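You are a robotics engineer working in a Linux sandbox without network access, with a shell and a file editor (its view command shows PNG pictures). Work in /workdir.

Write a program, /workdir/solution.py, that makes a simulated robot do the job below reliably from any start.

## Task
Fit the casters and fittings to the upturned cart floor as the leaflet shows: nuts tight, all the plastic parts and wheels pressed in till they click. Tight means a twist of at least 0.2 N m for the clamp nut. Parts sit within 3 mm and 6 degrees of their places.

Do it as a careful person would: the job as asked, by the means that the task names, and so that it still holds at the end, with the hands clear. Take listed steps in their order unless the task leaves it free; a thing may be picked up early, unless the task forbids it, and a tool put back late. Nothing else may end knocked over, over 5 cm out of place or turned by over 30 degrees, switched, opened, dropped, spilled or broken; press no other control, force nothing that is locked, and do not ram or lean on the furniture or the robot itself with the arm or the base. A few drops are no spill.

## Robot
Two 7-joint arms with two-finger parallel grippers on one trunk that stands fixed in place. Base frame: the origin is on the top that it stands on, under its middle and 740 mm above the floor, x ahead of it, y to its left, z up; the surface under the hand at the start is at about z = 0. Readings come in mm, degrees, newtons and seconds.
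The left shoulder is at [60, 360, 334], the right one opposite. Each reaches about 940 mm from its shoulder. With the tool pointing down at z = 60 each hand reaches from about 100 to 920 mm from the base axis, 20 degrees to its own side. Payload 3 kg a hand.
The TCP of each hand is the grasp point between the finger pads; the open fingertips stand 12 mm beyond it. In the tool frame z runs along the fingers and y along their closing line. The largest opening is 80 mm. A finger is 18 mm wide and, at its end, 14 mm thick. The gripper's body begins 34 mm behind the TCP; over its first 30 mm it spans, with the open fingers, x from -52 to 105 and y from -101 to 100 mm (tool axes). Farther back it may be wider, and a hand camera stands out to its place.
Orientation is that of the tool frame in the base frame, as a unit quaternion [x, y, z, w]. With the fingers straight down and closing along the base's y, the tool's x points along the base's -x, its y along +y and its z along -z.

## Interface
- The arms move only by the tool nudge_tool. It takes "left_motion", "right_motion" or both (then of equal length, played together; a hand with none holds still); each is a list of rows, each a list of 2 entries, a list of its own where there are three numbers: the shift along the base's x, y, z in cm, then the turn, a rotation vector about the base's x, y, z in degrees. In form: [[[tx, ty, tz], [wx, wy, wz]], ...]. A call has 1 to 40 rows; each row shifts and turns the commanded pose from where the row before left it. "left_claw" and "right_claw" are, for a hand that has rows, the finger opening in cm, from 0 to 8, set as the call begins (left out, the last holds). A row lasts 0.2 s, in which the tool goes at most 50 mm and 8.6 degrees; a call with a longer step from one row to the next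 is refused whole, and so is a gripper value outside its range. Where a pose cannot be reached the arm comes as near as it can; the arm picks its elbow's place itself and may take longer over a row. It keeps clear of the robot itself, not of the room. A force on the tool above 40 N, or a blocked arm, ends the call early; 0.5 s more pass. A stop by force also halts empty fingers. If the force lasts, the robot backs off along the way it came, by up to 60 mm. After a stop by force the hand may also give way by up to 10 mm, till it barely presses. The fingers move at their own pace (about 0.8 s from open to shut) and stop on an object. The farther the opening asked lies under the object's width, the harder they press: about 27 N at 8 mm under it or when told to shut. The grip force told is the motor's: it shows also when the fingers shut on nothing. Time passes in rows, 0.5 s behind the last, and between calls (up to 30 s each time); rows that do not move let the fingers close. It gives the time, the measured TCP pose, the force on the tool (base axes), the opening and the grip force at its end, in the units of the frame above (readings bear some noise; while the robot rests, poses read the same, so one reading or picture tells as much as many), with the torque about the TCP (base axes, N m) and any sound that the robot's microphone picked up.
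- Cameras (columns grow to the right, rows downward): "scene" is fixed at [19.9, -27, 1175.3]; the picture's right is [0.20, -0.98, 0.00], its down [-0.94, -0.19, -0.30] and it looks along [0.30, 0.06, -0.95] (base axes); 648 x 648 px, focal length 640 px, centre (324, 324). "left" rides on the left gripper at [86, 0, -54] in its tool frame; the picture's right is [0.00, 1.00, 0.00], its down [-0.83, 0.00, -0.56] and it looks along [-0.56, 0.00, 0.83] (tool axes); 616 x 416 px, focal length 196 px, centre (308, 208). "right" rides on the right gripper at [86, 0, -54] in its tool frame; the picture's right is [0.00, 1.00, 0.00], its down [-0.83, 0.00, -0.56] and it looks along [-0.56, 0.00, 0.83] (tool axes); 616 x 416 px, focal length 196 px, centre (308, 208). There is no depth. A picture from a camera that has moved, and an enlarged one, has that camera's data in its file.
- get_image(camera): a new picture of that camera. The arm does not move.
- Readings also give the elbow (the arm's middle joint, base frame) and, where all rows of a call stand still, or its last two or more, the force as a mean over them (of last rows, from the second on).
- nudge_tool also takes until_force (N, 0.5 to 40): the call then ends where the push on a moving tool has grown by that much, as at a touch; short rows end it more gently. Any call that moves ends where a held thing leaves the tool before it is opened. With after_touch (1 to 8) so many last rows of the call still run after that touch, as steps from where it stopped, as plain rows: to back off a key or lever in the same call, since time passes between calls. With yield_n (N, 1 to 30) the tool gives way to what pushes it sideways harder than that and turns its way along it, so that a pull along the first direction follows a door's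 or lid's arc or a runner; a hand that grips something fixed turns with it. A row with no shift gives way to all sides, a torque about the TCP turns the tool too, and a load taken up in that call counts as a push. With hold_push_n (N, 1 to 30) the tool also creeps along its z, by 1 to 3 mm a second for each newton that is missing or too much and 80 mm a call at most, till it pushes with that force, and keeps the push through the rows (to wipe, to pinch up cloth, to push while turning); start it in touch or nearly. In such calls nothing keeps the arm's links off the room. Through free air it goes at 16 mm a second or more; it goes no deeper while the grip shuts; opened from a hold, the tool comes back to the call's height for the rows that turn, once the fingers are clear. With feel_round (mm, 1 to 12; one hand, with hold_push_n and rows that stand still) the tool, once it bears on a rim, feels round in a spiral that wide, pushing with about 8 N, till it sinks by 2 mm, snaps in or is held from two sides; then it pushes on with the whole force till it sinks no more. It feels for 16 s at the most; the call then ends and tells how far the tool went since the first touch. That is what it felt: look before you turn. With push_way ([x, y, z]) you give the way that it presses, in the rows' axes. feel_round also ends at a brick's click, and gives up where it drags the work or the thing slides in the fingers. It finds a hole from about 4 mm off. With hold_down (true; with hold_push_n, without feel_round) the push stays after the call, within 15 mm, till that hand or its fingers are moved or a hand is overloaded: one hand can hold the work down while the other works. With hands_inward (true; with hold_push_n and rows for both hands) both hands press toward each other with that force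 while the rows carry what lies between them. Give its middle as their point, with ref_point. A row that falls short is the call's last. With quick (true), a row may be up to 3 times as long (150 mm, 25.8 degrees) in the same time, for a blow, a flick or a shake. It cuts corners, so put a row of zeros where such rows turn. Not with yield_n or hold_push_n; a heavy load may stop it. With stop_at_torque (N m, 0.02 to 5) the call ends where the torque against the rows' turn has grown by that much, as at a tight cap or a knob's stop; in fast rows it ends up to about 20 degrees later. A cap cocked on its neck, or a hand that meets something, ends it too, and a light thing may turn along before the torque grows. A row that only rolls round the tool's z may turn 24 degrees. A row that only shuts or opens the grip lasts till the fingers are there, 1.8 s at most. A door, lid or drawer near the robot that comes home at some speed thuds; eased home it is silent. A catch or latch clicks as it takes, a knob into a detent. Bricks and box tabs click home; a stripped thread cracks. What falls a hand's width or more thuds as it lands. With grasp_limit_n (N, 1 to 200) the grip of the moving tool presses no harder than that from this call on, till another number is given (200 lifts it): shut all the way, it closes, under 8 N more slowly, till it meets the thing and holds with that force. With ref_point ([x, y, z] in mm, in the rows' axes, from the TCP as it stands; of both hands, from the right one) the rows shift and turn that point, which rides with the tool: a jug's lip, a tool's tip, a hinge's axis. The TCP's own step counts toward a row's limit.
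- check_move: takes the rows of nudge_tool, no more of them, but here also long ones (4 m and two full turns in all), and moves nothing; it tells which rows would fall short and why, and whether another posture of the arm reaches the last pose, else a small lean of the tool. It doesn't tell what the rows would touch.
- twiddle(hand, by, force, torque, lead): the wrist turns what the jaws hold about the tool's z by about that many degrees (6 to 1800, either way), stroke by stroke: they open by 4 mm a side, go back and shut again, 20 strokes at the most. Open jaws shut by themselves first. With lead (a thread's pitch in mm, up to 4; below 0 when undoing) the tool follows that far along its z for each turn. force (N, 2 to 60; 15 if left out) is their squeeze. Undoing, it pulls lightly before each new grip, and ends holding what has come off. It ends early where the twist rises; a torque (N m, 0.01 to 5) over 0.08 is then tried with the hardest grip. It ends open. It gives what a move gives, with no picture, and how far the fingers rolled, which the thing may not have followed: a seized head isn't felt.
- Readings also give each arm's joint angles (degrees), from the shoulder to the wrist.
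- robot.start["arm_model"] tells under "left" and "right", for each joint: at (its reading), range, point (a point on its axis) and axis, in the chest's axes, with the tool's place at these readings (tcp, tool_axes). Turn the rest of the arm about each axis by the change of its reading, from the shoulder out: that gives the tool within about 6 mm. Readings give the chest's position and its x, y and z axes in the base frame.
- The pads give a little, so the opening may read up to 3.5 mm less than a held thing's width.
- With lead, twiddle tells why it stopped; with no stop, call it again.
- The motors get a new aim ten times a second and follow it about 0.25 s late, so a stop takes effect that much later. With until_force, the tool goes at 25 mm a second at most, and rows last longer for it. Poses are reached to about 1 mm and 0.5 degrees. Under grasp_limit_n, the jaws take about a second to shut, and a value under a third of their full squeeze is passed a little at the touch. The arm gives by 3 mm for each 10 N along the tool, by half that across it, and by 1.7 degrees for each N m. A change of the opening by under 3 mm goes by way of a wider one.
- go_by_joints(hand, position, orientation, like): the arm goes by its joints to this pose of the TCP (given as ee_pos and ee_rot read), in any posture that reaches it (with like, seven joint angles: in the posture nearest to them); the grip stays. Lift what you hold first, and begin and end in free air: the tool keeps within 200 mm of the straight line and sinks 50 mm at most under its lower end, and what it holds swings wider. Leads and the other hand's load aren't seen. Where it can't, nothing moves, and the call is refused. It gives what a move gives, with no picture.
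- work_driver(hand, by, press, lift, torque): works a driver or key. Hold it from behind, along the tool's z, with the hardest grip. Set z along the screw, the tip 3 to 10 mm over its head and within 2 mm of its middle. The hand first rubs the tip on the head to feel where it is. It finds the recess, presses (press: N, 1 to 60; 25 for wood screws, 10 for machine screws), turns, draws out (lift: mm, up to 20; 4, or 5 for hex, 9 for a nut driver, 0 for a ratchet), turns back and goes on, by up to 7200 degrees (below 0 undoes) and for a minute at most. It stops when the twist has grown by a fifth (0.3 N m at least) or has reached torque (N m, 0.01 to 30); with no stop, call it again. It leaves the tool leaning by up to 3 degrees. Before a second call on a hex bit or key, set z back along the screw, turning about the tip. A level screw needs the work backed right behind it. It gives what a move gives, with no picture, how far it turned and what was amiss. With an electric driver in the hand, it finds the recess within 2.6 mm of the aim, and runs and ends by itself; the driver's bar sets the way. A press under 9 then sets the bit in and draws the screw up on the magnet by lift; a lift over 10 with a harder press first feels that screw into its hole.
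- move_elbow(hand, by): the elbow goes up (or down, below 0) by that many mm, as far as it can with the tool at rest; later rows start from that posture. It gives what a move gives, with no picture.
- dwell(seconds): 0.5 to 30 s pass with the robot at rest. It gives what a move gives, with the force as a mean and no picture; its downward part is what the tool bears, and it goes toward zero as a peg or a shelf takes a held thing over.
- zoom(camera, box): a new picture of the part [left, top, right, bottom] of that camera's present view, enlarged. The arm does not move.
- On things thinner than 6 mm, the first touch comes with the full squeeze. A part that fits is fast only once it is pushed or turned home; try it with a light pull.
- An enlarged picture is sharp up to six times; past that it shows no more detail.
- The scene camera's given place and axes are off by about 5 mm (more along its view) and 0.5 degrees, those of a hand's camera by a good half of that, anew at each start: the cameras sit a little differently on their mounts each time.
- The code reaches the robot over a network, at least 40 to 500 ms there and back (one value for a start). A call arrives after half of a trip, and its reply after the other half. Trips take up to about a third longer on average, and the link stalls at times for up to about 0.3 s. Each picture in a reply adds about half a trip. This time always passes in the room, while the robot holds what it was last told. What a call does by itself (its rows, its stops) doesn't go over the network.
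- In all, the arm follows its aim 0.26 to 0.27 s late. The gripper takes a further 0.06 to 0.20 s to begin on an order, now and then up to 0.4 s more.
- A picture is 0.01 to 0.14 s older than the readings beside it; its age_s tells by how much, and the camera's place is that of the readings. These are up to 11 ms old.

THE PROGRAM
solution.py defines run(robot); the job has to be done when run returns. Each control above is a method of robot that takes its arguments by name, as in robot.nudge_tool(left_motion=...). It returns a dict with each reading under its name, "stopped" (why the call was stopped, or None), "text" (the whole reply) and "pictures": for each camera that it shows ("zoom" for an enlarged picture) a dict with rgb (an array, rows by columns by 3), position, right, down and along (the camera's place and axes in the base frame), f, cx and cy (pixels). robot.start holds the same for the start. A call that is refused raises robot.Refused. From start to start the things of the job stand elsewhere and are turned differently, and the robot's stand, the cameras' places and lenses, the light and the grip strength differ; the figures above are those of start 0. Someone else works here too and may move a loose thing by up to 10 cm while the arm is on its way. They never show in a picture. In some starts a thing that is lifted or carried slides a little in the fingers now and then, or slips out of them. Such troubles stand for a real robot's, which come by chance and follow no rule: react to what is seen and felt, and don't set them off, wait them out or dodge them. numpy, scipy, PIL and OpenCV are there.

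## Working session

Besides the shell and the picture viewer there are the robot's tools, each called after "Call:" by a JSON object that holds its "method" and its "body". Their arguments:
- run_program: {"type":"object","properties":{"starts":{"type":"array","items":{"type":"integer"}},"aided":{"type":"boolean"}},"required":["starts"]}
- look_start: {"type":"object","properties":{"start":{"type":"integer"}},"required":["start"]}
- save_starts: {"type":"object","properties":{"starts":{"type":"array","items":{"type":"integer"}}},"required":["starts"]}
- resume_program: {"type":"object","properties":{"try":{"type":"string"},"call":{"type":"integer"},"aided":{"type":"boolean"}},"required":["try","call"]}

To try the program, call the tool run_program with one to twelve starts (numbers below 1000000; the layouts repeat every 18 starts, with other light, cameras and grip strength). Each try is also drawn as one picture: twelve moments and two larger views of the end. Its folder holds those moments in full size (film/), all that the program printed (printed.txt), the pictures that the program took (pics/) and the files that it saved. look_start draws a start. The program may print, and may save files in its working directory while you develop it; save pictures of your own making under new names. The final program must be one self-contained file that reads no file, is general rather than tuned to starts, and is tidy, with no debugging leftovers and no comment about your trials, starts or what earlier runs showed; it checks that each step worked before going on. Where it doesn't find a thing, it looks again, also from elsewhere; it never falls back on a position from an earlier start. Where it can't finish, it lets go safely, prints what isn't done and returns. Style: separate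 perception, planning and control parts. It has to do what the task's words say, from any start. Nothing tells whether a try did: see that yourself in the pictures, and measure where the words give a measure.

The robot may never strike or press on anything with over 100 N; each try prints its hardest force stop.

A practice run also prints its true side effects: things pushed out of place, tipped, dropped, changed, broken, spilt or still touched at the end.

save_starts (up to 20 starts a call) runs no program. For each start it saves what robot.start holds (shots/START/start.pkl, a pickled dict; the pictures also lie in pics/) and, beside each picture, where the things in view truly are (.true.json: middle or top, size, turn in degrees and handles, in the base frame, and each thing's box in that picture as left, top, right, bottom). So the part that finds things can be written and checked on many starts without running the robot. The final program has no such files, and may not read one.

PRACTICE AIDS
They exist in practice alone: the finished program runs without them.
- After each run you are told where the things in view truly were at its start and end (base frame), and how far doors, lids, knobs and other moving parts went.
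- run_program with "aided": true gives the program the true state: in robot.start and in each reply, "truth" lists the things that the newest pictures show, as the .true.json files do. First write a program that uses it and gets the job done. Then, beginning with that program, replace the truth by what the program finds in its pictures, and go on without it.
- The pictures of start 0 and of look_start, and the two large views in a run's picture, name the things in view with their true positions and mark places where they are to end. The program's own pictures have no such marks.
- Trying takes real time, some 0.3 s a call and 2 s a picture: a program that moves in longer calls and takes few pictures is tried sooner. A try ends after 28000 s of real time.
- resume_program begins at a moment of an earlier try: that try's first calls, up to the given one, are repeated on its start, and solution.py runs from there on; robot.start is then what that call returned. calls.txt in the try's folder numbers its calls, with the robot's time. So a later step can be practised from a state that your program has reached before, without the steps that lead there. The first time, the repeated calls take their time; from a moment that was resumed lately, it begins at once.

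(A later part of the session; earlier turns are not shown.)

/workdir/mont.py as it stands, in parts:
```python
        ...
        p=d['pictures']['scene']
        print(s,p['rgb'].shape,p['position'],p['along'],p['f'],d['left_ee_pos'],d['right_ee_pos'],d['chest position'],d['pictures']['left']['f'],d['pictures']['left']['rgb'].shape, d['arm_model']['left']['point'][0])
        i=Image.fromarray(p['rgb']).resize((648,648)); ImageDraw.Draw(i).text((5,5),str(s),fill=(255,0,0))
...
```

Call:
{"method": "run_program", "body": {"starts": [0,1,2,3,4,5,6,7,8], "aided": true}}

```text
start 0: the program ran to its end; ended at 12 s after 13 calls; force stops 0; side effects: none; picture: runs/008_start0/film.png
truly, at the start (base frame, mm): axle rail middle [386.0, 425.0, 7.0], turned -96.0 degrees; axle rail middle [462.0, 415.0, 7.0], turned -90.0 degrees; caster fork middle [579.0, 365.0, 20.0], turned -117.0 degrees; caster fork middle [265.0, 374.0, 20.0], turned 16.0 degrees; caster fork middle [250.0, 519.0, 20.0], turned -102.0 degrees; canister ring middle [455.0, -104.0, 14.0], turned -89.0 degrees; door catch middle [209.0, -161.0, 13.0], turned -153.0 degrees; door catch middle [646.0, -309.0, 13.0], turned 1.0 degrees; pivot bush middle [209.0, 26.0, 12.0], turned 132.0 degrees; pivot bush middle [185.0, -229.0, 12.0], turned 146.0 degrees; clamp nut middle [541.0, -73.0, 11.0], turned -65.0 degrees; clamp nut middle [396.0, -337.0, 11.0], turned 36.0 degrees; clamp nut middle [541.0, -183.0, 11.0], turned 154.0 degrees; small wheel middle [173.0, 98.0, 25.0], turned 17.0 degrees; small wheel middle [132.0, -69.0, 25.0], turned 86.0 degrees; small wheel middle [339.0, -168.0, 25.0], turned 100.0 degrees
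truly, at the end (base frame, mm): axle rail middle [386.0, 425.0, 7.0], turned -96.0 degrees; axle rail middle [462.0, 415.0, 7.0], turned -90.0 degrees; caster fork middle [579.0, 365.0, 20.0], turned -117.0 degrees; caster fork middle [290.0, 630.0, 20.0], turned -175.0 degrees; caster fork middle [265.0, 374.0, 20.0], turned 16.0 degrees; caster fork middle [250.0, 519.0, 20.0], turned -102.0 degrees; canister ring middle [455.0, -104.0, 14.0], turned -89.0 degrees; door catch middle [209.0, -161.0, 13.0], turned -153.0 degrees; door catch middle [646.0, -309.0, 13.0], turned 1.0 degrees; pivot bush middle [209.0, 26.0, 12.0], turned 132.0 degrees; pivot bush middle [185.0, -229.0, 12.0], turned 146.0 degrees; clamp nut middle [541.0, -73.0, 11.0], turned -65.0 degrees; clamp nut middle [396.0, -337.0, 11.0], turned 36.0 degrees; clamp nut middle [541.0, -183.0, 11.0], turned 154.0 degrees; clamp nut middle [431.0, -449.0, 11.0], turned -114.0 degrees; small wheel middle [173.0, 98.0, 25.0], turned 17.0 degrees
real 30.676154136657715 17

start 1: the program ran to its end; ended at 10 s after 13 calls; force stops 0; side effects: none; picture: runs/008_start1/film.png
truly, at the start (base frame, mm): axle rail middle [421.0, 393.0, 7.0], turned -79.0 degrees; axle rail middle [522.0, 443.0, 7.0], turned 95.0 degrees; caster fork middle [203.0, 244.0, 20.0], turned 3.0 degrees; caster fork middle [206.0, 99.0, 20.0], turned 73.0 degrees; caster fork middle [291.0, 435.0, 20.0], turned 175.0 degrees; caster fork middle [262.0, 574.0, 20.0], turned 21.0 degrees; canister ring middle [493.0, -142.0, 14.0], turned -93.0 degrees; door catch middle [657.0, -186.0, 13.0], turned 144.0 degrees; door catch middle [572.0, -348.0, 13.0], turned 162.0 degrees; pivot bush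 middle [503.0, -365.0, 12.0], turned 35.0 degrees; pivot bush middle [168.0, -347.0, 12.0], turned -2.0 degrees; clamp nut middle [210.0, -197.0, 11.0], turned 47.0 degrees; clamp nut middle [288.0, -101.0, 11.0], turned 165.0 degrees; clamp nut middle [479.0, -435.0, 11.0], turned 98.0 degrees; small wheel middle [274.0, -395.0, 25.0], turned -145.0 degrees; small wheel middle [138.0, -160.0, 25.0], turned -6.0 degrees
truly, at the end (base frame, mm): axle rail middle [421.0, 393.0, 7.0], turned -79.0 degrees; axle rail middle [522.0, 443.0, 7.0], turned 95.0 degrees; caster fork middle [203.0, 244.0, 20.0], turned 3.0 degrees; caster fork middle [206.0, 99.0, 20.0], turned 73.0 degrees; caster fork middle [291.0, 435.0, 20.0], turned 175.0 degrees; caster fork middle [262.0, 574.0, 20.0], turned 21.0 degrees; canister ring middle [493.0, -142.0, 14.0], turned -93.0 degrees; door catch middle [657.0, -186.0, 13.0], turned 144.0 degrees; door catch middle [572.0, -348.0, 13.0], turned 162.0 degrees; pivot bush middle [503.0, -365.0, 12.0], turned 35.0 degrees; pivot bush middle [168.0, -347.0, 12.0], turned -2.0 degrees; clamp nut middle [210.0, -197.0, 11.0], turned 47.0 degrees; clamp nut middle [288.0, -101.0, 11.0], turned 165.0 degrees; clamp nut middle [479.0, -435.0, 11.0], turned 98.0 degrees; clamp nut middle [126.0, 22.0, 11.0], turned -119.0 degrees; small wheel middle [274.0, -395.0, 25.0], turned -145.0 degrees
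real 23.31966781616211 17

start 2: the program ran to its end; ended at 15 s after 13 calls; force stops 0; side effects: none; picture: runs/008_start2/film.png
truly, at the start (base frame, mm): axle rail middle [391.0, 520.0, 7.0], turned -90.0 degrees; axle rail middle [547.0, 497.0, 7.0], turned -109.0 degrees; caster fork middle [195.0, 193.0, 20.0], turned -102.0 degrees; caster fork middle [311.0, 266.0, 20.0], turned -75.0 degrees; caster fork middle [435.0, 293.0, 20.0], turned -44.0 degrees; caster fork middle [240.0, 428.0, 20.0], turned 106.0 degrees; canister ring middle [483.0, -98.0, 14.0], turned -91.0 degrees; door catch middle [370.0, -125.0, 13.0], turned -8.0 degrees; door catch middle [279.0, -424.0, 13.0], turned 81.0 degrees; pivot bush middle [453.0, -183.0, 12.0], turned 11.0 degrees; pivot bush middle [338.0, -404.0, 12.0], turned -143.0 degrees; clamp nut middle [158.0, -5.0, 11.0], turned 60.0 degrees; clamp nut middle [221.0, 131.0, 11.0], turned -58.0 degrees; clamp nut middle [359.0, -294.0, 11.0], turned 88.0 degrees; clamp nut middle [567.0, -212.0, 11.0], turned -2.0 degrees; small wheel middle [141.0, -150.0, 25.0], turned 10.0 degrees
truly, at the end (base frame, mm): axle rail middle [391.0, 520.0, 7.0], turned -90.0 degrees; axle rail middle [547.0, 497.0, 7.0], turned -109.0 degrees; caster fork middle [195.0, 193.0, 20.0], turned -102.0 degrees; caster fork middle [311.0, 266.0, 20.0], turned -75.0 degrees; caster fork middle [435.0, 293.0, 20.0], turned -44.0 degrees; caster fork middle [240.0, 428.0, 20.0], turned 106.0 degrees; canister ring middle [483.0, -98.0, 14.0], turned -91.0 degrees; door catch middle [370.0, -125.0, 13.0], turned -8.0 degrees; door catch middle [279.0, -424.0, 13.0], turned 81.0 degrees; pivot bush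 middle [453.0, -183.0, 12.0], turned 11.0 degrees; pivot bush middle [338.0, -404.0, 12.0], turned -143.0 degrees; clamp nut middle [158.0, -5.0, 11.0], turned 60.0 degrees; clamp nut middle [221.0, 131.0, 11.0], turned -58.0 degrees; clamp nut middle [359.0, -294.0, 11.0], turned 88.0 degrees; clamp nut middle [567.0, -212.0, 11.0], turned -2.0 degrees; small wheel middle [141.0, -150.0, 25.0], turned 10.0 degrees
real 28.78471326828003 16

start 3: the program ran to its end; ended at 18 s after 13 calls; force stops 0; side effects: none; picture: runs/008_start3/film.png
truly, at the start (base frame, mm): axle rail middle [400.0, 418.0, 7.0], turned -91.0 degrees; axle rail middle [272.0, 623.0, 7.0], turned -168.0 degrees; caster fork middle [182.0, 366.0, 20.0], turned 168.0 degrees; caster fork middle [231.0, 241.0, 20.0], turned -65.0 degrees; caster fork middle [256.0, 367.0, 20.0], turned -20.0 degrees; caster fork middle [521.0, 453.0, 20.0], turned 57.0 degrees; canister ring middle [433.0, -113.0, 14.0], turned -68.0 degrees; door catch middle [571.0, -198.0, 13.0], turned 2.0 degrees; door catch middle [656.0, -196.0, 13.0], turned -114.0 degrees; pivot bush middle [510.0, -254.0, 20.0], turned 78.0 degrees; pivot bush middle [189.0, -209.0, 9.0], turned 58.0 degrees; clamp nut middle [72.0, -63.0, 11.0], turned -176.0 degrees; clamp nut middle [219.0, 22.0, 11.0], turned 180.0 degrees; clamp nut middle [197.0, -150.0, 11.0], turned -11.0 degrees; clamp nut middle [313.0, -355.0, 11.0], turned 109.0 degrees; small wheel middle [241.0, 107.0, 25.0], turned -39.0 degrees
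truly, at the end (base frame, mm): axle rail middle [400.0, 418.0, 7.0], turned -91.0 degrees; axle rail middle [272.0, 623.0, 7.0], turned -168.0 degrees; caster fork middle [182.0, 366.0, 20.0], turned 168.0 degrees; caster fork middle [231.0, 241.0, 20.0], turned -65.0 degrees; caster fork middle [256.0, 367.0, 20.0], turned -20.0 degrees; caster fork middle [521.0, 453.0, 20.0], turned 57.0 degrees; canister ring middle [433.0, -113.0, 14.0], turned -68.0 degrees; door catch middle [571.0, -198.0, 13.0], turned 2.0 degrees; door catch middle [656.0, -196.0, 13.0], turned -114.0 degrees; pivot bush middle [510.0, -254.0, 20.0], turned 78.0 degrees; pivot bush middle [189.0, -209.0, 9.0], turned 58.0 degrees; clamp nut middle [72.0, -63.0, 11.0], turned -176.0 degrees; clamp nut middle [219.0, 22.0, 11.0], turned 180.0 degrees; clamp nut middle [197.0, -150.0, 11.0], turned -11.0 degrees; clamp nut middle [313.0, -355.0, 11.0], turned 109.0 degrees; small wheel middle [241.0, 107.0, 25.0], turned -39.0 degrees
real 30.386168003082275 16

start 4: the program ran to its end; ended at 13 s after 13 calls; force stops 0; side effects: none; picture: runs/008_start4/film.png
truly, at the start (base frame, mm): axle rail middle [387.0, 274.0, 7.0], turned 89.0 degrees; axle rail middle [479.0, 232.0, 7.0], turned -99.0 degrees; caster fork middle [195.0, -116.0, 20.0], turned 179.0 degrees; caster fork middle [218.0, 43.0, 20.0], turned 134.0 degrees; caster fork middle [269.0, 357.0, 20.0], turned -132.0 degrees; caster fork middle [173.0, 183.0, 20.0], turned -164.0 degrees; canister ring middle [419.0, -304.0, 14.0], turned -167.0 degrees; door catch middle [351.0, -394.0, 13.0], turned -169.0 degrees; pivot bush middle [189.0, -367.0, 12.0], turned 5.0 degrees; pivot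 bush middle [514.0, -286.0, 12.0], turned 3.0 degrees; clamp nut middle [437.0, -125.0, 11.0], turned -156.0 degrees; clamp nut middle [375.0, -612.0, 11.0], turned 6.0 degrees; clamp nut middle [202.0, -272.0, 11.0], turned -24.0 degrees; clamp nut middle [146.0, -260.0, 11.0], turned 96.0 degrees; small wheel middle [222.0, -204.0, 25.0], turned -61.0 degrees; small wheel middle [336.0, -474.0, 25.0], turned 142.0 degrees
truly, at the end (base frame, mm): axle rail middle [387.0, 274.0, 7.0], turned 89.0 degrees; axle rail middle [479.0, 232.0, 7.0], turned -99.0 degrees; caster fork middle [195.0, -116.0, 20.0], turned 179.0 degrees; caster fork middle [218.0, 43.0, 20.0], turned 134.0 degrees; caster fork middle [269.0, 357.0, 20.0], turned -132.0 degrees; caster fork middle [173.0, 183.0, 20.0], turned -164.0 degrees; canister ring middle [419.0, -304.0, 14.0], turned -167.0 degrees; door catch middle [116.0, -533.0, 13.0], turned 67.0 degrees; door catch middle [351.0, -394.0, 13.0], turned -169.0 degrees; pivot bush middle [189.0, -367.0, 12.0], turned 5.0 degrees; pivot bush middle [514.0, -286.0, 12.0], turned 3.0 degrees; clamp nut middle [437.0, -125.0, 11.0], turned -156.0 degrees; clamp nut middle [375.0, -612.0, 11.0], turned 6.0 degrees; clamp nut middle [202.0, -272.0, 11.0], turned -24.0 degrees; clamp nut middle [146.0, -260.0, 11.0], turned 96.0 degrees; small wheel middle [222.0, -204.0, 25.0], turned -61.0 degrees
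real 32.72788953781128 17

start 5: the program ran to its end; ended at 13 s after 13 calls; force stops 0; side effects: none; picture: runs/008_start5/film.png
truly, at the start (base frame, mm): axle rail middle [399.0, 354.0, 7.0], turned -92.0 degrees; axle rail middle [461.0, 358.0, 7.0], turned -90.0 degrees; caster fork middle [304.0, 218.0, 20.0], turned -38.0 degrees; caster fork middle [268.0, 346.0, 20.0], turned -164.0 degrees; caster fork middle [567.0, 372.0, 20.0], turned 49.0 degrees; caster fork middle [305.0, 462.0, 20.0], turned -99.0 degrees; canister ring middle [462.0, -171.0, 14.0], turned -36.0 degrees; door catch middle [245.0, -350.0, 13.0], turned -83.0 degrees; door catch middle [363.0, -467.0, 13.0], turned 53.0 degrees; pivot bush middle [400.0, -411.0, 12.0], turned 102.0 degrees; pivot bush middle [328.0, -109.0, 12.0], turned -24.0 degrees; clamp nut middle [164.0, 71.0, 11.0], turned 126.0 degrees; clamp nut middle [455.0, -448.0, 11.0], turned -113.0 degrees; clamp nut middle [177.0, -129.0, 11.0], turned -46.0 degrees; small wheel middle [240.0, 36.0, 25.0], turned 8.0 degrees; small wheel middle [140.0, -43.0, 25.0], turned 163.0 degrees
truly, at the end (base frame, mm): axle rail middle [399.0, 354.0, 7.0], turned -92.0 degrees; axle rail middle [461.0, 358.0, 7.0], turned -90.0 degrees; caster fork middle [304.0, 218.0, 20.0], turned -38.0 degrees; caster fork middle [268.0, 346.0, 20.0], turned -164.0 degrees; caster fork middle [567.0, 372.0, 20.0], turned 49.0 degrees; caster fork middle [305.0, 462.0, 20.0], turned -99.0 degrees; canister ring middle [462.0, -171.0, 14.0], turned -36.0 degrees; door catch middle [245.0, -350.0, 13.0], turned -83.0 degrees; door catch middle [363.0, -467.0, 13.0], turned 53.0 degrees; pivot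 bush middle [400.0, -411.0, 12.0], turned 102.0 degrees; pivot bush middle [328.0, -109.0, 12.0], turned -24.0 degrees; clamp nut middle [164.0, 71.0, 11.0], turned 126.0 degrees; clamp nut middle [455.0, -448.0, 11.0], turned -113.0 degrees; clamp nut middle [152.0, -432.0, 11.0], turned 146.0 degrees; clamp nut middle [177.0, -129.0, 11.0], turned -46.0 degrees; small wheel middle [240.0, 36.0, 25.0], turned 8.0 degrees
real 33.88242292404175 17

start 6: the program ran to its end; ended at 11 s after 13 calls; force stops 0; side effects: none; picture: runs/008_start6/film.png
truly, at the start (base frame, mm): axle rail middle [375.0, 374.0, 7.0], turned -79.0 degrees; axle rail middle [536.0, 428.0, 7.0], turned -66.0 degrees; caster fork middle [265.0, 266.0, 20.0], turned -118.0 degrees; caster fork middle [387.0, 564.0, 20.0], turned -103.0 degrees; caster fork middle [189.0, 460.0, 20.0], turned 145.0 degrees; canister ring middle [454.0, -186.0, 14.0], turned -90.0 degrees; door catch middle [584.0, -360.0, 13.0], turned -140.0 degrees; door catch middle [374.0, -119.0, 13.0], turned -74.0 degrees; pivot bush middle [365.0, -468.0, 12.0], turned -80.0 degrees; clamp nut middle [118.0, 6.0, 11.0], turned 112.0 degrees; clamp nut middle [359.0, -257.0, 11.0], turned 107.0 degrees; clamp nut middle [249.0, -118.0, 11.0], turned -171.0 degrees; clamp nut middle [539.0, -221.0, 11.0], turned -76.0 degrees; small wheel middle [342.0, -195.0, 25.0], turned 127.0 degrees; small wheel middle [357.0, -368.0, 25.0], turned 64.0 degrees; small wheel middle [246.0, -49.0, 25.0], turned 36.0 degrees
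truly, at the end (base frame, mm): axle rail middle [375.0, 374.0, 7.0], turned -79.0 degrees; axle rail middle [536.0, 428.0, 7.0], turned -66.0 degrees; caster fork middle [265.0, 266.0, 20.0], turned -118.0 degrees; caster fork middle [170.0, 112.0, 20.0], turned -145.0 degrees; caster fork middle [387.0, 564.0, 20.0], turned -103.0 degrees; caster fork middle [189.0, 460.0, 20.0], turned 145.0 degrees; canister ring middle [454.0, -186.0, 14.0], turned -90.0 degrees; door catch middle [584.0, -360.0, 13.0], turned -140.0 degrees; door catch middle [374.0, -119.0, 13.0], turned -74.0 degrees; pivot bush middle [365.0, -468.0, 12.0], turned -80.0 degrees; pivot bush middle [312.0, -445.0, 12.0], turned -116.0 degrees; clamp nut middle [118.0, 6.0, 11.0], turned 112.0 degrees; clamp nut middle [359.0, -257.0, 11.0], turned 107.0 degrees; clamp nut middle [249.0, -118.0, 11.0], turned -171.0 degrees; clamp nut middle [539.0, -221.0, 11.0], turned -76.0 degrees; small wheel middle [342.0, -195.0, 25.0], turned 127.0 degrees
real 24.81814193725586 17

start 7: the program ran to its end; ended at 12 s after 13 calls; force stops 0; side effects: none; picture: runs/008_start7/film.png
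truly, at the start (base frame, mm): axle rail middle [373.0, 426.0, 7.0], turned -88.0 degrees; axle rail middle [493.0, 380.0, 7.0], turned -83.0 degrees; caster fork middle [210.0, 188.0, 20.0], turned -163.0 degrees; caster fork middle [259.0, 345.0, 20.0], turned -156.0 degrees; caster fork middle [256.0, 446.0, 20.0], turned -92.0 degrees; caster fork middle [275.0, 584.0, 20.0], turned 108.0 degrees; canister ring middle [446.0, -140.0, 14.0], turned -100.0 degrees; door catch middle [594.0, -375.0, 13.0], turned 115.0 degrees; door catch middle [584.0, -179.0, 13.0], turned -118.0 degrees; pivot bush middle [544.0, -123.0, 12.0], turned 163.0 degrees; pivot bush middle [312.0, -237.0, 12.0], turned -99.0 degrees; clamp nut middle [173.0, -253.0, 11.0], turned 105.0 degrees; clamp nut middle [178.0, -185.0, 11.0], turned -4.0 degrees; clamp nut middle [345.0, -111.0, 11.0], turned -20.0 degrees; clamp nut middle [442.0, -346.0, 11.0], turned -74.0 degrees; small wheel middle [374.0, -301.0, 25.0], turned -141.0 degrees
truly, at the end (base frame, mm): axle rail middle [373.0, 426.0, 7.0], turned -88.0 degrees; axle rail middle [493.0, 380.0, 7.0], turned -83.0 degrees; caster fork middle [210.0, 188.0, 20.0], turned -163.0 degrees; caster fork middle [259.0, 345.0, 20.0], turned -156.0 degrees; caster fork middle [256.0, 446.0, 20.0], turned -92.0 degrees; caster fork middle [275.0, 584.0, 20.0], turned 108.0 degrees; canister ring middle [446.0, -140.0, 14.0], turned -100.0 degrees; door catch middle [594.0, -375.0, 13.0], turned 115.0 degrees; door catch middle [584.0, -179.0, 13.0], turned -118.0 degrees; pivot bush middle [544.0, -123.0, 12.0], turned 163.0 degrees; pivot bush middle [312.0, -237.0, 12.0], turned -99.0 degrees; clamp nut middle [173.0, -253.0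, 11.0], turned 105.0 degrees; clamp nut middle [178.0, -185.0, 11.0], turned -4.0 degrees; clamp nut middle [345.0, -111.0, 11.0], turned -20.0 degrees; clamp nut middle [442.0, -346.0, 11.0], turned -74.0 degrees; small wheel middle [374.0, -301.0, 25.0], turned -141.0 degrees
real 25.240535974502563 16

start 8: the program ran to its end; ended at 14 s after 13 calls; force stops 0; side effects: none; picture: runs/008_start8/film.png
truly, at the start (base frame, mm): axle rail middle [392.0, 401.0, 7.0], turned -91.0 degrees; axle rail middle [461.0, 308.0, 7.0], turned -90.0 degrees; caster fork middle [176.0, 66.0, 20.0], turned -104.0 degrees; caster fork middle [555.0, 335.0, 20.0], turned -18.0 degrees; caster fork middle [131.0, 225.0, 20.0], turned -23.0 degrees; caster fork middle [277.0, 214.0, 20.0], turned 161.0 degrees; canister ring middle [440.0, -237.0, 14.0], turned -83.0 degrees; door catch middle [233.0, -520.0, 13.0], turned 52.0 degrees; door catch middle [281.0, -296.0, 8.0], turned -87.0 degrees; pivot bush middle [179.0, -317.0, 12.0], turned 178.0 degrees; pivot bush middle [646.0, -343.0, 12.0], turned -115.0 degrees; clamp nut middle [474.0, -493.0, 11.0], turned 11.0 degrees; clamp nut middle [196.0, -18.0, 11.0], turned -61.0 degrees; clamp nut middle [552.0, -252.0, 11.0], turned 28.0 degrees; clamp nut middle [345.0, -257.0, 11.0], turned 52.0 degrees; small wheel middle [648.0, -270.0, 25.0], turned -72.0 degrees
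truly, at the end (base frame, mm): axle rail middle [392.0, 401.0, 7.0], turned -91.0 degrees; axle rail middle [461.0, 308.0, 7.0], turned -90.0 degrees; caster fork middle [176.0, 66.0, 20.0], turned -104.0 degrees; caster fork middle [555.0, 335.0, 20.0], turned -18.0 degrees; caster fork middle [131.0, 225.0, 20.0], turned -23.0 degrees; caster fork middle [277.0, 214.0, 20.0], turned 161.0 degrees; canister ring middle [440.0, -237.0, 14.0], turned -83.0 degrees; door catch middle [233.0, -520.0, 13.0], turned 52.0 degrees; door catch middle [281.0, -296.0, 8.0], turned -87.0 degrees; pivot bush middle [179.0, -317.0, 12.0], turned 178.0 degrees; pivot bush middle [646.0, -343.0, 12.0], turned -115.0 degrees; clamp nut middle [474.0, -493.0, 11.0], turned 11.0 degrees; clamp nut middle [196.0, -18.0, 11.0], turned -61.0 degrees; clamp nut middle [552.0, -252.0, 11.0], turned 28.0 degrees; clamp nut middle [345.0, -257.0, 11.0], turned 52.0 degrees; small wheel middle [648.0, -270.0, 25.0], turned -72.0 degrees
real 32.86138033866882 17
```

Call:
{"method": "run_program", "body": {"starts": [9,10,11,12,13,14,15,16,17], "aided": true}}

```text
start 9: the program ran to its end; ended at 10 s after 13 calls; force stops 0; side effects: none; picture: runs/009_start9/film.png
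truly, at the start (base frame, mm): axle rail middle [376.0, 406.0, 7.0], turned -95.0 degrees; axle rail middle [495.0, 382.0, 7.0], turned -86.0 degrees; caster fork middle [148.0, 165.0, 20.0], turned -79.0 degrees; caster fork middle [166.0, 54.0, 20.0], turned -66.0 degrees; caster fork middle [271.0, 316.0, 20.0], turned 64.0 degrees; caster fork middle [188.0, 508.0, 20.0], turned -162.0 degrees; canister ring middle [482.0, -104.0, 14.0], turned 153.0 degrees; door catch middle [99.0, -239.0, 13.0], turned 151.0 degrees; door catch middle [375.0, -187.0, 13.0], turned 179.0 degrees; pivot bush middle [519.0, -363.0, 12.0], turned -143.0 degrees; pivot bush middle [672.0, -223.0, 12.0], turned 19.0 degrees; clamp nut middle [256.0, -69.0, 11.0], turned 1.0 degrees; clamp nut middle [184.0, -185.0, 11.0], turned 8.0 degrees; clamp nut middle [364.0, -60.0, 11.0], turned -89.0 degrees; clamp nut middle [417.0, -357.0, 11.0], turned 71.0 degrees; small wheel middle [433.0, 86.0, 25.0], turned -154.0 degrees
truly, at the end (base frame, mm): axle rail middle [376.0, 406.0, 7.0], turned -95.0 degrees; axle rail middle [495.0, 382.0, 7.0], turned -86.0 degrees; caster fork middle [148.0, 165.0, 20.0], turned -79.0 degrees; caster fork middle [166.0, 54.0, 20.0], turned -66.0 degrees; caster fork middle [271.0, 316.0, 20.0], turned 64.0 degrees; caster fork middle [188.0, 508.0, 20.0], turned -162.0 degrees; canister ring middle [482.0, -104.0, 14.0], turned 153.0 degrees; door catch middle [99.0, -239.0, 13.0], turned 151.0 degrees; door catch middle [375.0, -187.0, 13.0], turned 179.0 degrees; pivot bush middle [519.0, -363.0, 12.0], turned -143.0 degrees; pivot bush middle [672.0, -223.0, 12.0], turned 19.0 degrees; clamp nut middle [256.0, -69.0, 11.0], turned 1.0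 degrees; clamp nut middle [184.0, -185.0, 11.0], turned 8.0 degrees; clamp nut middle [364.0, -60.0, 11.0], turned -89.0 degrees; clamp nut middle [417.0, -357.0, 11.0], turned 71.0 degrees; small wheel middle [433.0, 86.0, 25.0], turned -154.0 degrees
real 24.742348194122314 16

start 10: the program ran to its end; ended at 18 s after 13 calls; force stops 0; side effects: none; picture: runs/009_start10/film.png
truly, at the start (base frame, mm): axle rail middle [415.0, 411.0, 7.0], turned -90.0 degrees; axle rail middle [519.0, 472.0, 7.0], turned -97.0 degrees; caster fork middle [267.0, 90.0, 20.0], turned 37.0 degrees; caster fork middle [285.0, 358.0, 20.0], turned -121.0 degrees; caster fork middle [310.0, 462.0, 20.0], turned 3.0 degrees; caster fork middle [307.0, 572.0, 20.0], turned -92.0 degrees; canister ring middle [436.0, -107.0, 14.0], turned -169.0 degrees; door catch middle [185.0, 5.0, 13.0], turned 170.0 degrees; door catch middle [669.0, -226.0, 13.0], turned 71.0 degrees; pivot bush middle [466.0, -336.0, 12.0], turned 147.0 degrees; pivot bush middle [561.0, -51.0, 12.0], turned -11.0 degrees; clamp nut middle [597.0, -177.0, 11.0], turned -68.0 degrees; clamp nut middle [333.0, -317.0, 11.0], turned 37.0 degrees; clamp nut middle [115.0, -226.0, 11.0], turned -36.0 degrees; clamp nut middle [350.0, -216.0, 11.0], turned -10.0 degrees; small wheel middle [192.0, -166.0, 25.0], turned -138.0 degrees
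truly, at the end (base frame, mm): axle rail middle [415.0, 411.0, 7.0], turned -90.0 degrees; axle rail middle [519.0, 472.0, 7.0], turned -97.0 degrees; caster fork middle [267.0, 90.0, 20.0], turned 37.0 degrees; caster fork middle [285.0, 358.0, 20.0], turned -121.0 degrees; caster fork middle [310.0, 462.0, 20.0], turned 3.0 degrees; caster fork middle [307.0, 572.0, 20.0], turned -92.0 degrees; canister ring middle [436.0, -107.0, 14.0], turned -169.0 degrees; door catch middle [185.0, 5.0, 13.0], turned 170.0 degrees; door catch middle [669.0, -226.0, 13.0], turned 71.0 degrees; pivot bush middle [466.0, -336.0, 12.0], turned 147.0 degrees; pivot bush middle [561.0, -51.0, 12.0], turned -11.0 degrees; clamp nut middle [597.0, -177.0, 11.0], turned -68.0 degrees; clamp nut middle [333.0, -317.0, 11.0], turned 37.0 degrees; clamp nut middle [115.0, -226.0, 11.0], turned -36.0 degrees; clamp nut middle [350.0, -216.0, 11.0], turned -10.0 degrees; small wheel middle [192.0, -166.0, 25.0], turned -138.0 degrees
real 32.79069805145264 17

start 11: the program ran to its end; ended at 13 s after 13 calls; force stops 0; side effects: none; picture: runs/009_start11/film.png
truly, at the start (base frame, mm): axle rail middle [340.0, 411.0, 7.0], turned 4.0 degrees; axle rail middle [444.0, 183.0, 7.0], turned -101.0 degrees; caster fork middle [180.0, 260.0, 20.0], turned -39.0 degrees; caster fork middle [183.0, 82.0, 20.0], turned -174.0 degrees; caster fork middle [319.0, 114.0, 20.0], turned -109.0 degrees; caster fork middle [314.0, 289.0, 20.0], turned -153.0 degrees; canister ring middle [404.0, -307.0, 14.0], turned 148.0 degrees; door catch middle [279.0, -269.0, 13.0], turned -146.0 degrees; door catch middle [577.0, -526.0, 13.0], turned -58.0 degrees; pivot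 bush middle [202.0, -371.0, 12.0], turned -179.0 degrees; pivot bush middle [286.0, -595.0, 12.0], turned -59.0 degrees; clamp nut middle [346.0, -463.0, 11.0], turned 30.0 degrees; clamp nut middle [215.0, -565.0, 11.0], turned -150.0 degrees; clamp nut middle [404.0, -588.0, 11.0], turned 77.0 degrees; clamp nut middle [702.0, -399.0, 11.0], turned -75.0 degrees; small wheel middle [209.0, -86.0, 25.0], turned 60.0 degrees
truly, at the end (base frame, mm): axle rail middle [340.0, 411.0, 7.0], turned 4.0 degrees; axle rail middle [444.0, 183.0, 7.0], turned -101.0 degrees; caster fork middle [180.0, 260.0, 20.0], turned -39.0 degrees; caster fork middle [183.0, 82.0, 20.0], turned -174.0 degrees; caster fork middle [319.0, 114.0, 20.0], turned -109.0 degrees; caster fork middle [314.0, 289.0, 20.0], turned -153.0 degrees; canister ring middle [404.0, -307.0, 14.0], turned 148.0 degrees; door catch middle [279.0, -269.0, 13.0], turned -146.0 degrees; door catch middle [577.0, -526.0, 13.0], turned -58.0 degrees; pivot bush middle [202.0, -371.0, 12.0], turned -179.0 degrees; pivot bush middle [286.0, -595.0, 12.0], turned -59.0 degrees; clamp nut middle [346.0, -463.0, 11.0], turned 30.0 degrees; clamp nut middle [215.0, -565.0, 11.0], turned -150.0 degrees; clamp nut middle [404.0, -588.0, 11.0], turned 77.0 degrees; clamp nut middle [702.0, -399.0, 11.0], turned -75.0 degrees; small wheel middle [209.0, -86.0, 25.0], turned 60.0 degrees
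real 30.74209475517273 16

start 12: the program ran to its end; ended at 11 s after 13 calls; force stops 0; side effects: none; picture: runs/009_start12/film.png
truly, at the start (base frame, mm): axle rail middle [346.0, 272.0, 7.0], turned 70.0 degrees; axle rail middle [462.0, 146.0, 7.0], turned -90.0 degrees; caster fork middle [120.0, -13.0, 20.0], turned -162.0 degrees; caster fork middle [550.0, 222.0, 20.0], turned 31.0 degrees; caster fork middle [161.0, 275.0, 20.0], turned -173.0 degrees; caster fork middle [234.0, 73.0, 20.0], turned 153.0 degrees; canister ring middle [444.0, -319.0, 14.0], turned -160.0 degrees; door catch middle [585.0, -366.0, 13.0], turned -133.0 degrees; door catch middle [598.0, -450.0, 13.0], turned 0.0 degrees; pivot bush middle [345.0, -333.0, 12.0], turned -12.0 degrees; pivot bush middle [187.0, -347.0, 12.0], turned 110.0 degrees; clamp nut middle [194.0, -168.0, 11.0], turned -113.0 degrees; clamp nut middle [539.0, -315.0, 11.0], turned 1.0 degrees; clamp nut middle [361.0, -599.0, 11.0], turned -38.0 degrees; clamp nut middle [193.0, -248.0, 11.0], turned -140.0 degrees; small wheel middle [306.0, -265.0, 25.0], turned -114.0 degrees
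truly, at the end (base frame, mm): axle rail middle [346.0, 272.0, 7.0], turned 70.0 degrees; axle rail middle [462.0, 146.0, 7.0], turned -90.0 degrees; caster fork middle [120.0, -13.0, 20.0], turned -162.0 degrees; caster fork middle [550.0, 222.0, 20.0], turned 31.0 degrees; caster fork middle [161.0, 275.0, 20.0], turned -173.0 degrees; caster fork middle [234.0, 73.0, 20.0], turned 153.0 degrees; canister ring middle [444.0, -319.0, 14.0], turned -160.0 degrees; door catch middle [585.0, -366.0, 13.0], turned -133.0 degrees; door catch middle [598.0, -450.0, 13.0], turned 0.0 degrees; pivot bush middle [345.0, -333.0, 12.0], turned -12.0 degrees; pivot bush middle [187.0, -347.0, 12.0], turned 110.0 degrees; clamp nut middle [194.0, -168.0, 11.0], turned -113.0 degrees; clamp nut middle [539.0, -315.0, 11.0], turned 1.0 degrees; clamp nut middle [361.0, -599.0, 11.0], turned -38.0 degrees; clamp nut middle [193.0, -248.0, 11.0], turned -140.0 degrees; small wheel middle [306.0, -265.0, 25.0], turned -114.0 degrees
real 30.864161729812622 16

start 13: the program ran to its end; ended at 14 s after 13 calls; force stops 0; side effects: none; picture: runs/009_start13/film.png
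truly, at the start (base frame, mm): axle rail middle [399.0, 396.0, 7.0], turned -92.0 degrees; axle rail middle [497.0, 412.0, 7.0], turned -104.0 degrees; caster fork middle [363.0, 595.0, 20.0], turned -116.0 degrees; caster fork middle [162.0, 149.0, 20.0], turned 100.0 degrees; caster fork middle [240.0, 329.0, 20.0], turned 59.0 degrees; caster fork middle [244.0, 486.0, 20.0], turned -154.0 degrees; canister ring middle [449.0, -105.0, 14.0], turned -103.0 degrees; door catch middle [616.0, -185.0, 13.0], turned 35.0 degrees; pivot bush middle [348.0, -56.0, 12.0], turned 38.0 degrees; pivot bush middle [344.0, -242.0, 12.0], turned -62.0 degrees; clamp nut middle [583.0, -308.0, 11.0], turned 59.0 degrees; clamp nut middle [341.0, -193.0, 11.0], turned 11.0 degrees; clamp nut middle [206.0, -151.0, 11.0], turned 10.0 degrees; clamp nut middle [221.0, -369.0, 11.0], turned 123.0 degrees; small wheel middle [262.0, -61.0, 25.0], turned 176.0 degrees; small wheel middle [116.0, -53.0, 25.0], turned -13.0 degrees
truly, at the end (base frame, mm): axle rail middle [399.0, 396.0, 7.0], turned -92.0 degrees; axle rail middle [497.0, 412.0, 7.0], turned -104.0 degrees; caster fork middle [363.0, 595.0, 20.0], turned -116.0 degrees; caster fork middle [162.0, 149.0, 20.0], turned 100.0 degrees; caster fork middle [240.0, 329.0, 20.0], turned 59.0 degrees; caster fork middle [244.0, 486.0, 20.0], turned -154.0 degrees; canister ring middle [449.0, -105.0, 14.0], turned -103.0 degrees; door catch middle [616.0, -185.0, 13.0], turned 35.0 degrees; door catch middle [429.0, -420.0, 13.0], turned 71.0 degrees; pivot bush middle [348.0, -56.0, 12.0], turned 38.0 degrees; pivot bush middle [344.0, -242.0, 12.0], turned -62.0 degrees; clamp nut middle [583.0, -308.0, 11.0], turned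 59.0 degrees; clamp nut middle [341.0, -193.0, 11.0], turned 11.0 degrees; clamp nut middle [206.0, -151.0, 11.0], turned 10.0 degrees; clamp nut middle [221.0, -369.0, 11.0], turned 123.0 degrees; small wheel middle [262.0, -61.0, 25.0], turned 176.0 degrees
real 30.715892553329468 17

start 14: the program ran to its end; ended at 10 s after 13 calls; force stops 0; side effects: none; picture: runs/009_start14/film.png
truly, at the start (base frame, mm): axle rail middle [380.0, 375.0, 7.0], turned -99.0 degrees; axle rail middle [504.0, 362.0, 7.0], turned -89.0 degrees; caster fork middle [457.0, 79.0, 20.0], turned 21.0 degrees; caster fork middle [125.0, 170.0, 20.0], turned -166.0 degrees; caster fork middle [256.0, 313.0, 20.0], turned -109.0 degrees; caster fork middle [260.0, 527.0, 20.0], turned 24.0 degrees; canister ring middle [481.0, -107.0, 14.0], turned 105.0 degrees; door catch middle [375.0, -89.0, 13.0], turned 32.0 degrees; door catch middle [284.0, -216.0, 8.0], turned -90.0 degrees; pivot bush middle [429.0, -387.0, 12.0], turned 98.0 degrees; pivot bush middle [333.0, -230.0, 12.0], turned -131.0 degrees; clamp nut middle [569.0, -258.0, 11.0], turned -132.0 degrees; clamp nut middle [169.0, -204.0, 11.0], turned 78.0 degrees; clamp nut middle [222.0, 8.0, 11.0], turned -61.0 degrees; clamp nut middle [681.0, -174.0, 11.0], turned -6.0 degrees; small wheel middle [378.0, -165.0, 25.0], turned -89.0 degrees
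truly, at the end (base frame, mm): axle rail middle [380.0, 375.0, 7.0], turned -99.0 degrees; axle rail middle [504.0, 362.0, 7.0], turned -89.0 degrees; caster fork middle [457.0, 79.0, 20.0], turned 21.0 degrees; caster fork middle [125.0, 170.0, 20.0], turned -166.0 degrees; caster fork middle [256.0, 313.0, 20.0], turned -109.0 degrees; caster fork middle [260.0, 527.0, 20.0], turned 24.0 degrees; canister ring middle [481.0, -107.0, 14.0], turned 105.0 degrees; door catch middle [375.0, -89.0, 13.0], turned 32.0 degrees; door catch middle [284.0, -216.0, 8.0], turned -90.0 degrees; pivot bush middle [429.0, -387.0, 12.0], turned 98.0 degrees; pivot bush middle [333.0, -230.0, 12.0], turned -131.0 degrees; clamp nut middle [569.0, -258.0, 11.0], turned -132.0 degrees; clamp nut middle [169.0, -204.0, 11.0], turned 78.0 degrees; clamp nut middle [222.0, 8.0, 11.0], turned -61.0 degrees; clamp nut middle [681.0, -174.0, 11.0], turned -6.0 degrees; small wheel middle [378.0, -165.0, 25.0], turned -89.0 degrees
real 24.897544860839844 17

start 15: the program ran to its end; ended at 15 s after 13 calls; force stops 0; side effects: none; picture: runs/009_start15/film.png
truly, at the start (base frame, mm): axle rail middle [355.0, 185.0, 7.0], turned -91.0 degrees; axle rail middle [504.0, 274.0, 7.0], turned -126.0 degrees; caster fork middle [164.0, -139.0, 20.0], turned -152.0 degrees; caster fork middle [267.0, 152.0, 20.0], turned 137.0 degrees; caster fork middle [196.0, 254.0, 20.0], turned 70.0 degrees; caster fork middle [245.0, 382.0, 20.0], turned 15.0 degrees; canister ring middle [473.0, -357.0, 14.0], turned 171.0 degrees; door catch middle [277.0, -480.0, 8.0], turned -82.0 degrees; door catch middle [434.0, -266.0, 13.0], turned -149.0 degrees; pivot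 bush middle [489.0, -255.0, 12.0], turned 176.0 degrees; pivot bush middle [360.0, -610.0, 12.0], turned 137.0 degrees; clamp nut middle [403.0, -126.0, 11.0], turned -159.0 degrees; clamp nut middle [216.0, -320.0, 11.0], turned 149.0 degrees; clamp nut middle [363.0, -470.0, 11.0], turned 176.0 degrees; clamp nut middle [543.0, -523.0, 11.0], turned 150.0 degrees; small wheel middle [580.0, -426.0, 25.0], turned -120.0 degrees
truly, at the end (base frame, mm): axle rail middle [355.0, 185.0, 7.0], turned -91.0 degrees; axle rail middle [504.0, 274.0, 7.0], turned -126.0 degrees; caster fork middle [164.0, -139.0, 20.0], turned -152.0 degrees; caster fork middle [267.0, 152.0, 20.0], turned 137.0 degrees; caster fork middle [196.0, 254.0, 20.0], turned 70.0 degrees; caster fork middle [245.0, 382.0, 20.0], turned 15.0 degrees; canister ring middle [473.0, -357.0, 14.0], turned 171.0 degrees; door catch middle [277.0, -480.0, 8.0], turned -82.0 degrees; door catch middle [434.0, -266.0, 13.0], turned -149.0 degrees; pivot bush middle [489.0, -255.0, 12.0], turned 176.0 degrees; pivot bush middle [360.0, -610.0, 12.0], turned 137.0 degrees; clamp nut middle [403.0, -126.0, 11.0], turned -159.0 degrees; clamp nut middle [216.0, -320.0, 11.0], turned 149.0 degrees; clamp nut middle [363.0, -470.0, 11.0], turned 176.0 degrees; clamp nut middle [543.0, -523.0, 11.0], turned 150.0 degrees; small wheel middle [580.0, -426.0, 25.0], turned -120.0 degrees
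real 33.65868639945984 16

start 16: the program ran to its end; ended at 13 s after 13 calls; force stops 0; side effects: none; picture: runs/009_start16/film.png
truly, at the start (base frame, mm): axle rail middle [373.0, 397.0, 7.0], turned 88.0 degrees; axle rail middle [540.0, 365.0, 7.0], turned 90.0 degrees; caster fork middle [303.0, 190.0, 20.0], turned 16.0 degrees; caster fork middle [179.0, 147.0, 20.0], turned -175.0 degrees; caster fork middle [260.0, 318.0, 20.0], turned 78.0 degrees; caster fork middle [269.0, 449.0, 20.0], turned -166.0 degrees; canister ring middle [455.0, -218.0, 14.0], turned 85.0 degrees; door catch middle [336.0, -369.0, 13.0], turned 14.0 degrees; door catch middle [263.0, -168.0, 13.0], turned -10.0 degrees; pivot bush middle [599.0, -398.0, 12.0], turned -93.0 degrees; pivot bush middle [548.0, -257.0, 12.0], turned -20.0 degrees; clamp nut middle [353.0, -192.0, 11.0], turned -125.0 degrees; clamp nut middle [247.0, 32.0, 11.0], turned -162.0 degrees; clamp nut middle [568.0, -514.0, 11.0], turned -20.0 degrees; clamp nut middle [633.0, -311.0, 11.0], turned -132.0 degrees; small wheel middle [379.0, -460.0, 25.0], turned 145.0 degrees
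truly, at the end (base frame, mm): axle rail middle [373.0, 397.0, 7.0], turned 88.0 degrees; axle rail middle [540.0, 365.0, 7.0], turned 90.0 degrees; caster fork middle [303.0, 190.0, 20.0], turned 16.0 degrees; caster fork middle [179.0, 147.0, 20.0], turned -175.0 degrees; caster fork middle [260.0, 318.0, 20.0], turned 78.0 degrees; caster fork middle [269.0, 449.0, 20.0], turned -166.0 degrees; canister ring middle [455.0, -218.0, 14.0], turned 85.0 degrees; door catch middle [336.0, -369.0, 13.0], turned 14.0 degrees; door catch middle [263.0, -168.0, 13.0], turned -10.0 degrees; pivot bush middle [599.0, -398.0, 12.0], turned -93.0 degrees; pivot bush middle [548.0, -257.0, 12.0], turned -20.0 degrees; clamp nut middle [353.0, -192.0, 11.0], turned -125.0 degrees; clamp nut middle [247.0, 32.0, 11.0], turned -162.0 degrees; clamp nut middle [568.0, -514.0, 11.0], turned -20.0 degrees; clamp nut middle [633.0, -311.0, 11.0], turned -132.0 degrees; small wheel middle [379.0, -460.0, 25.0], turned 145.0 degrees
real 22.7904372215271 16

start 17: the program ran to its end; ended at 17 s after 13 calls; force stops 0; side effects: none; picture: runs/009_start17/film.png
truly, at the start (base frame, mm): axle rail middle [418.0, 177.0, 7.0], turned 99.0 degrees; axle rail middle [508.0, 290.0, 7.0], turned -89.0 degrees; caster fork middle [235.0, -131.0, 20.0], turned 112.0 degrees; caster fork middle [296.0, 92.0, 20.0], turned -9.0 degrees; caster fork middle [184.0, 258.0, 20.0], turned -99.0 degrees; canister ring middle [477.0, -330.0, 14.0], turned -99.0 degrees; door catch middle [493.0, -596.0, 13.0], turned -102.0 degrees; door catch middle [463.0, -400.0, 8.0], turned 157.0 degrees; pivot bush middle [616.0, -433.0, 12.0], turned 116.0 degrees; pivot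 bush middle [334.0, -470.0, 9.0], turned -57.0 degrees; clamp nut middle [246.0, -253.0, 11.0], turned 16.0 degrees; clamp nut middle [181.0, -198.0, 11.0], turned -63.0 degrees; clamp nut middle [370.0, -347.0, 11.0], turned -35.0 degrees; clamp nut middle [567.0, -399.0, 11.0], turned -96.0 degrees; small wheel middle [432.0, -133.0, 25.0], turned 109.0 degrees; small wheel middle [353.0, -621.0, 25.0], turned -37.0 degrees
truly, at the end (base frame, mm): axle rail middle [418.0, 177.0, 7.0], turned 99.0 degrees; axle rail middle [508.0, 290.0, 7.0], turned -89.0 degrees; caster fork middle [235.0, -131.0, 20.0], turned 112.0 degrees; caster fork middle [296.0, 92.0, 20.0], turned -9.0 degrees; caster fork middle [184.0, 258.0, 20.0], turned -99.0 degrees; caster fork middle [344.0, 365.0, 20.0], turned 114.0 degrees; canister ring middle [477.0, -330.0, 14.0], turned -99.0 degrees; door catch middle [493.0, -596.0, 13.0], turned -102.0 degrees; door catch middle [463.0, -400.0, 8.0], turned 157.0 degrees; pivot bush middle [616.0, -433.0, 12.0], turned 116.0 degrees; pivot bush middle [334.0, -470.0, 9.0], turned -57.0 degrees; clamp nut middle [246.0, -253.0, 11.0], turned 16.0 degrees; clamp nut middle [181.0, -198.0, 11.0], turned -63.0 degrees; clamp nut middle [370.0, -347.0, 11.0], turned -35.0 degrees; clamp nut middle [567.0, -399.0, 11.0], turned -96.0 degrees; small wheel middle [432.0, -133.0, 25.0], turned 109.0 degrees
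real 35.432008028030396 16
```

```bash
cd /workdir; cat > dev/ortho.py <<'E'
import pickle,glob,sys,numpy as np,cv2
def load(s): 
    L=pickle.load(open(glob.glob(f'/workdir/runs/00[89]_start{s}/log.pkl')[0],'rb')); return L[:-1],L[-1]
def ortho(L,res=1.0,z=0):
    xs=np.arange(800,-20,-res); ys=np.arange(760,-760,-res); X,Y=np.meshgrid(xs,ys,indexing='ij'); P=np.stack([X,Y,0*X+z],-1)
    best=np.full(X.shape,1e9); out=np.zeros(X.shape+(3,),np.uint8)
    for p in L:
        q=(P-p['position'])@np.array([p['right'],p['down'],p['along']]).T
        u=p['cx']+p['f']*q[...,0]/q[...,2]-.5; v=p['cy']+p['f']*q[...,1]/q[...,2]-.5
        ok=(q[...,2]>0)&(u>0)&(u<615)&(v>0)&(v<355)&~((v>255)&(abs(abs(u-308)-140)<75))
        d=np.hypot(X-p['position'][0],Y-p['position'][1]); m=ok&(d<best); best[m]=d[m]
        out[m]=cv2.remap(p['rgb'],u.astype('f4'),v.astype('f4'),cv2.INTER_CUBIC)[m]
    return out
if __name__=='__main__':
    S=[int(a) for a in sys.argv[1:]]; ims=[]
    for s in S:
        L,T=load(s); o=ortho(L,1.6); cv2.putText(o,str(s),(10,30),0,1,(255,0,0),2); ims.append(o)
    cv2.imwrite('/workdir/view/a.png',np.vstack([np.hstack(ims[i:i+2]) for i in range(0,len(ims),2)])[...,::-1])
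E
python3 dev/ortho.py 3 4 9 12 14 17
```

```text
(no output)
```

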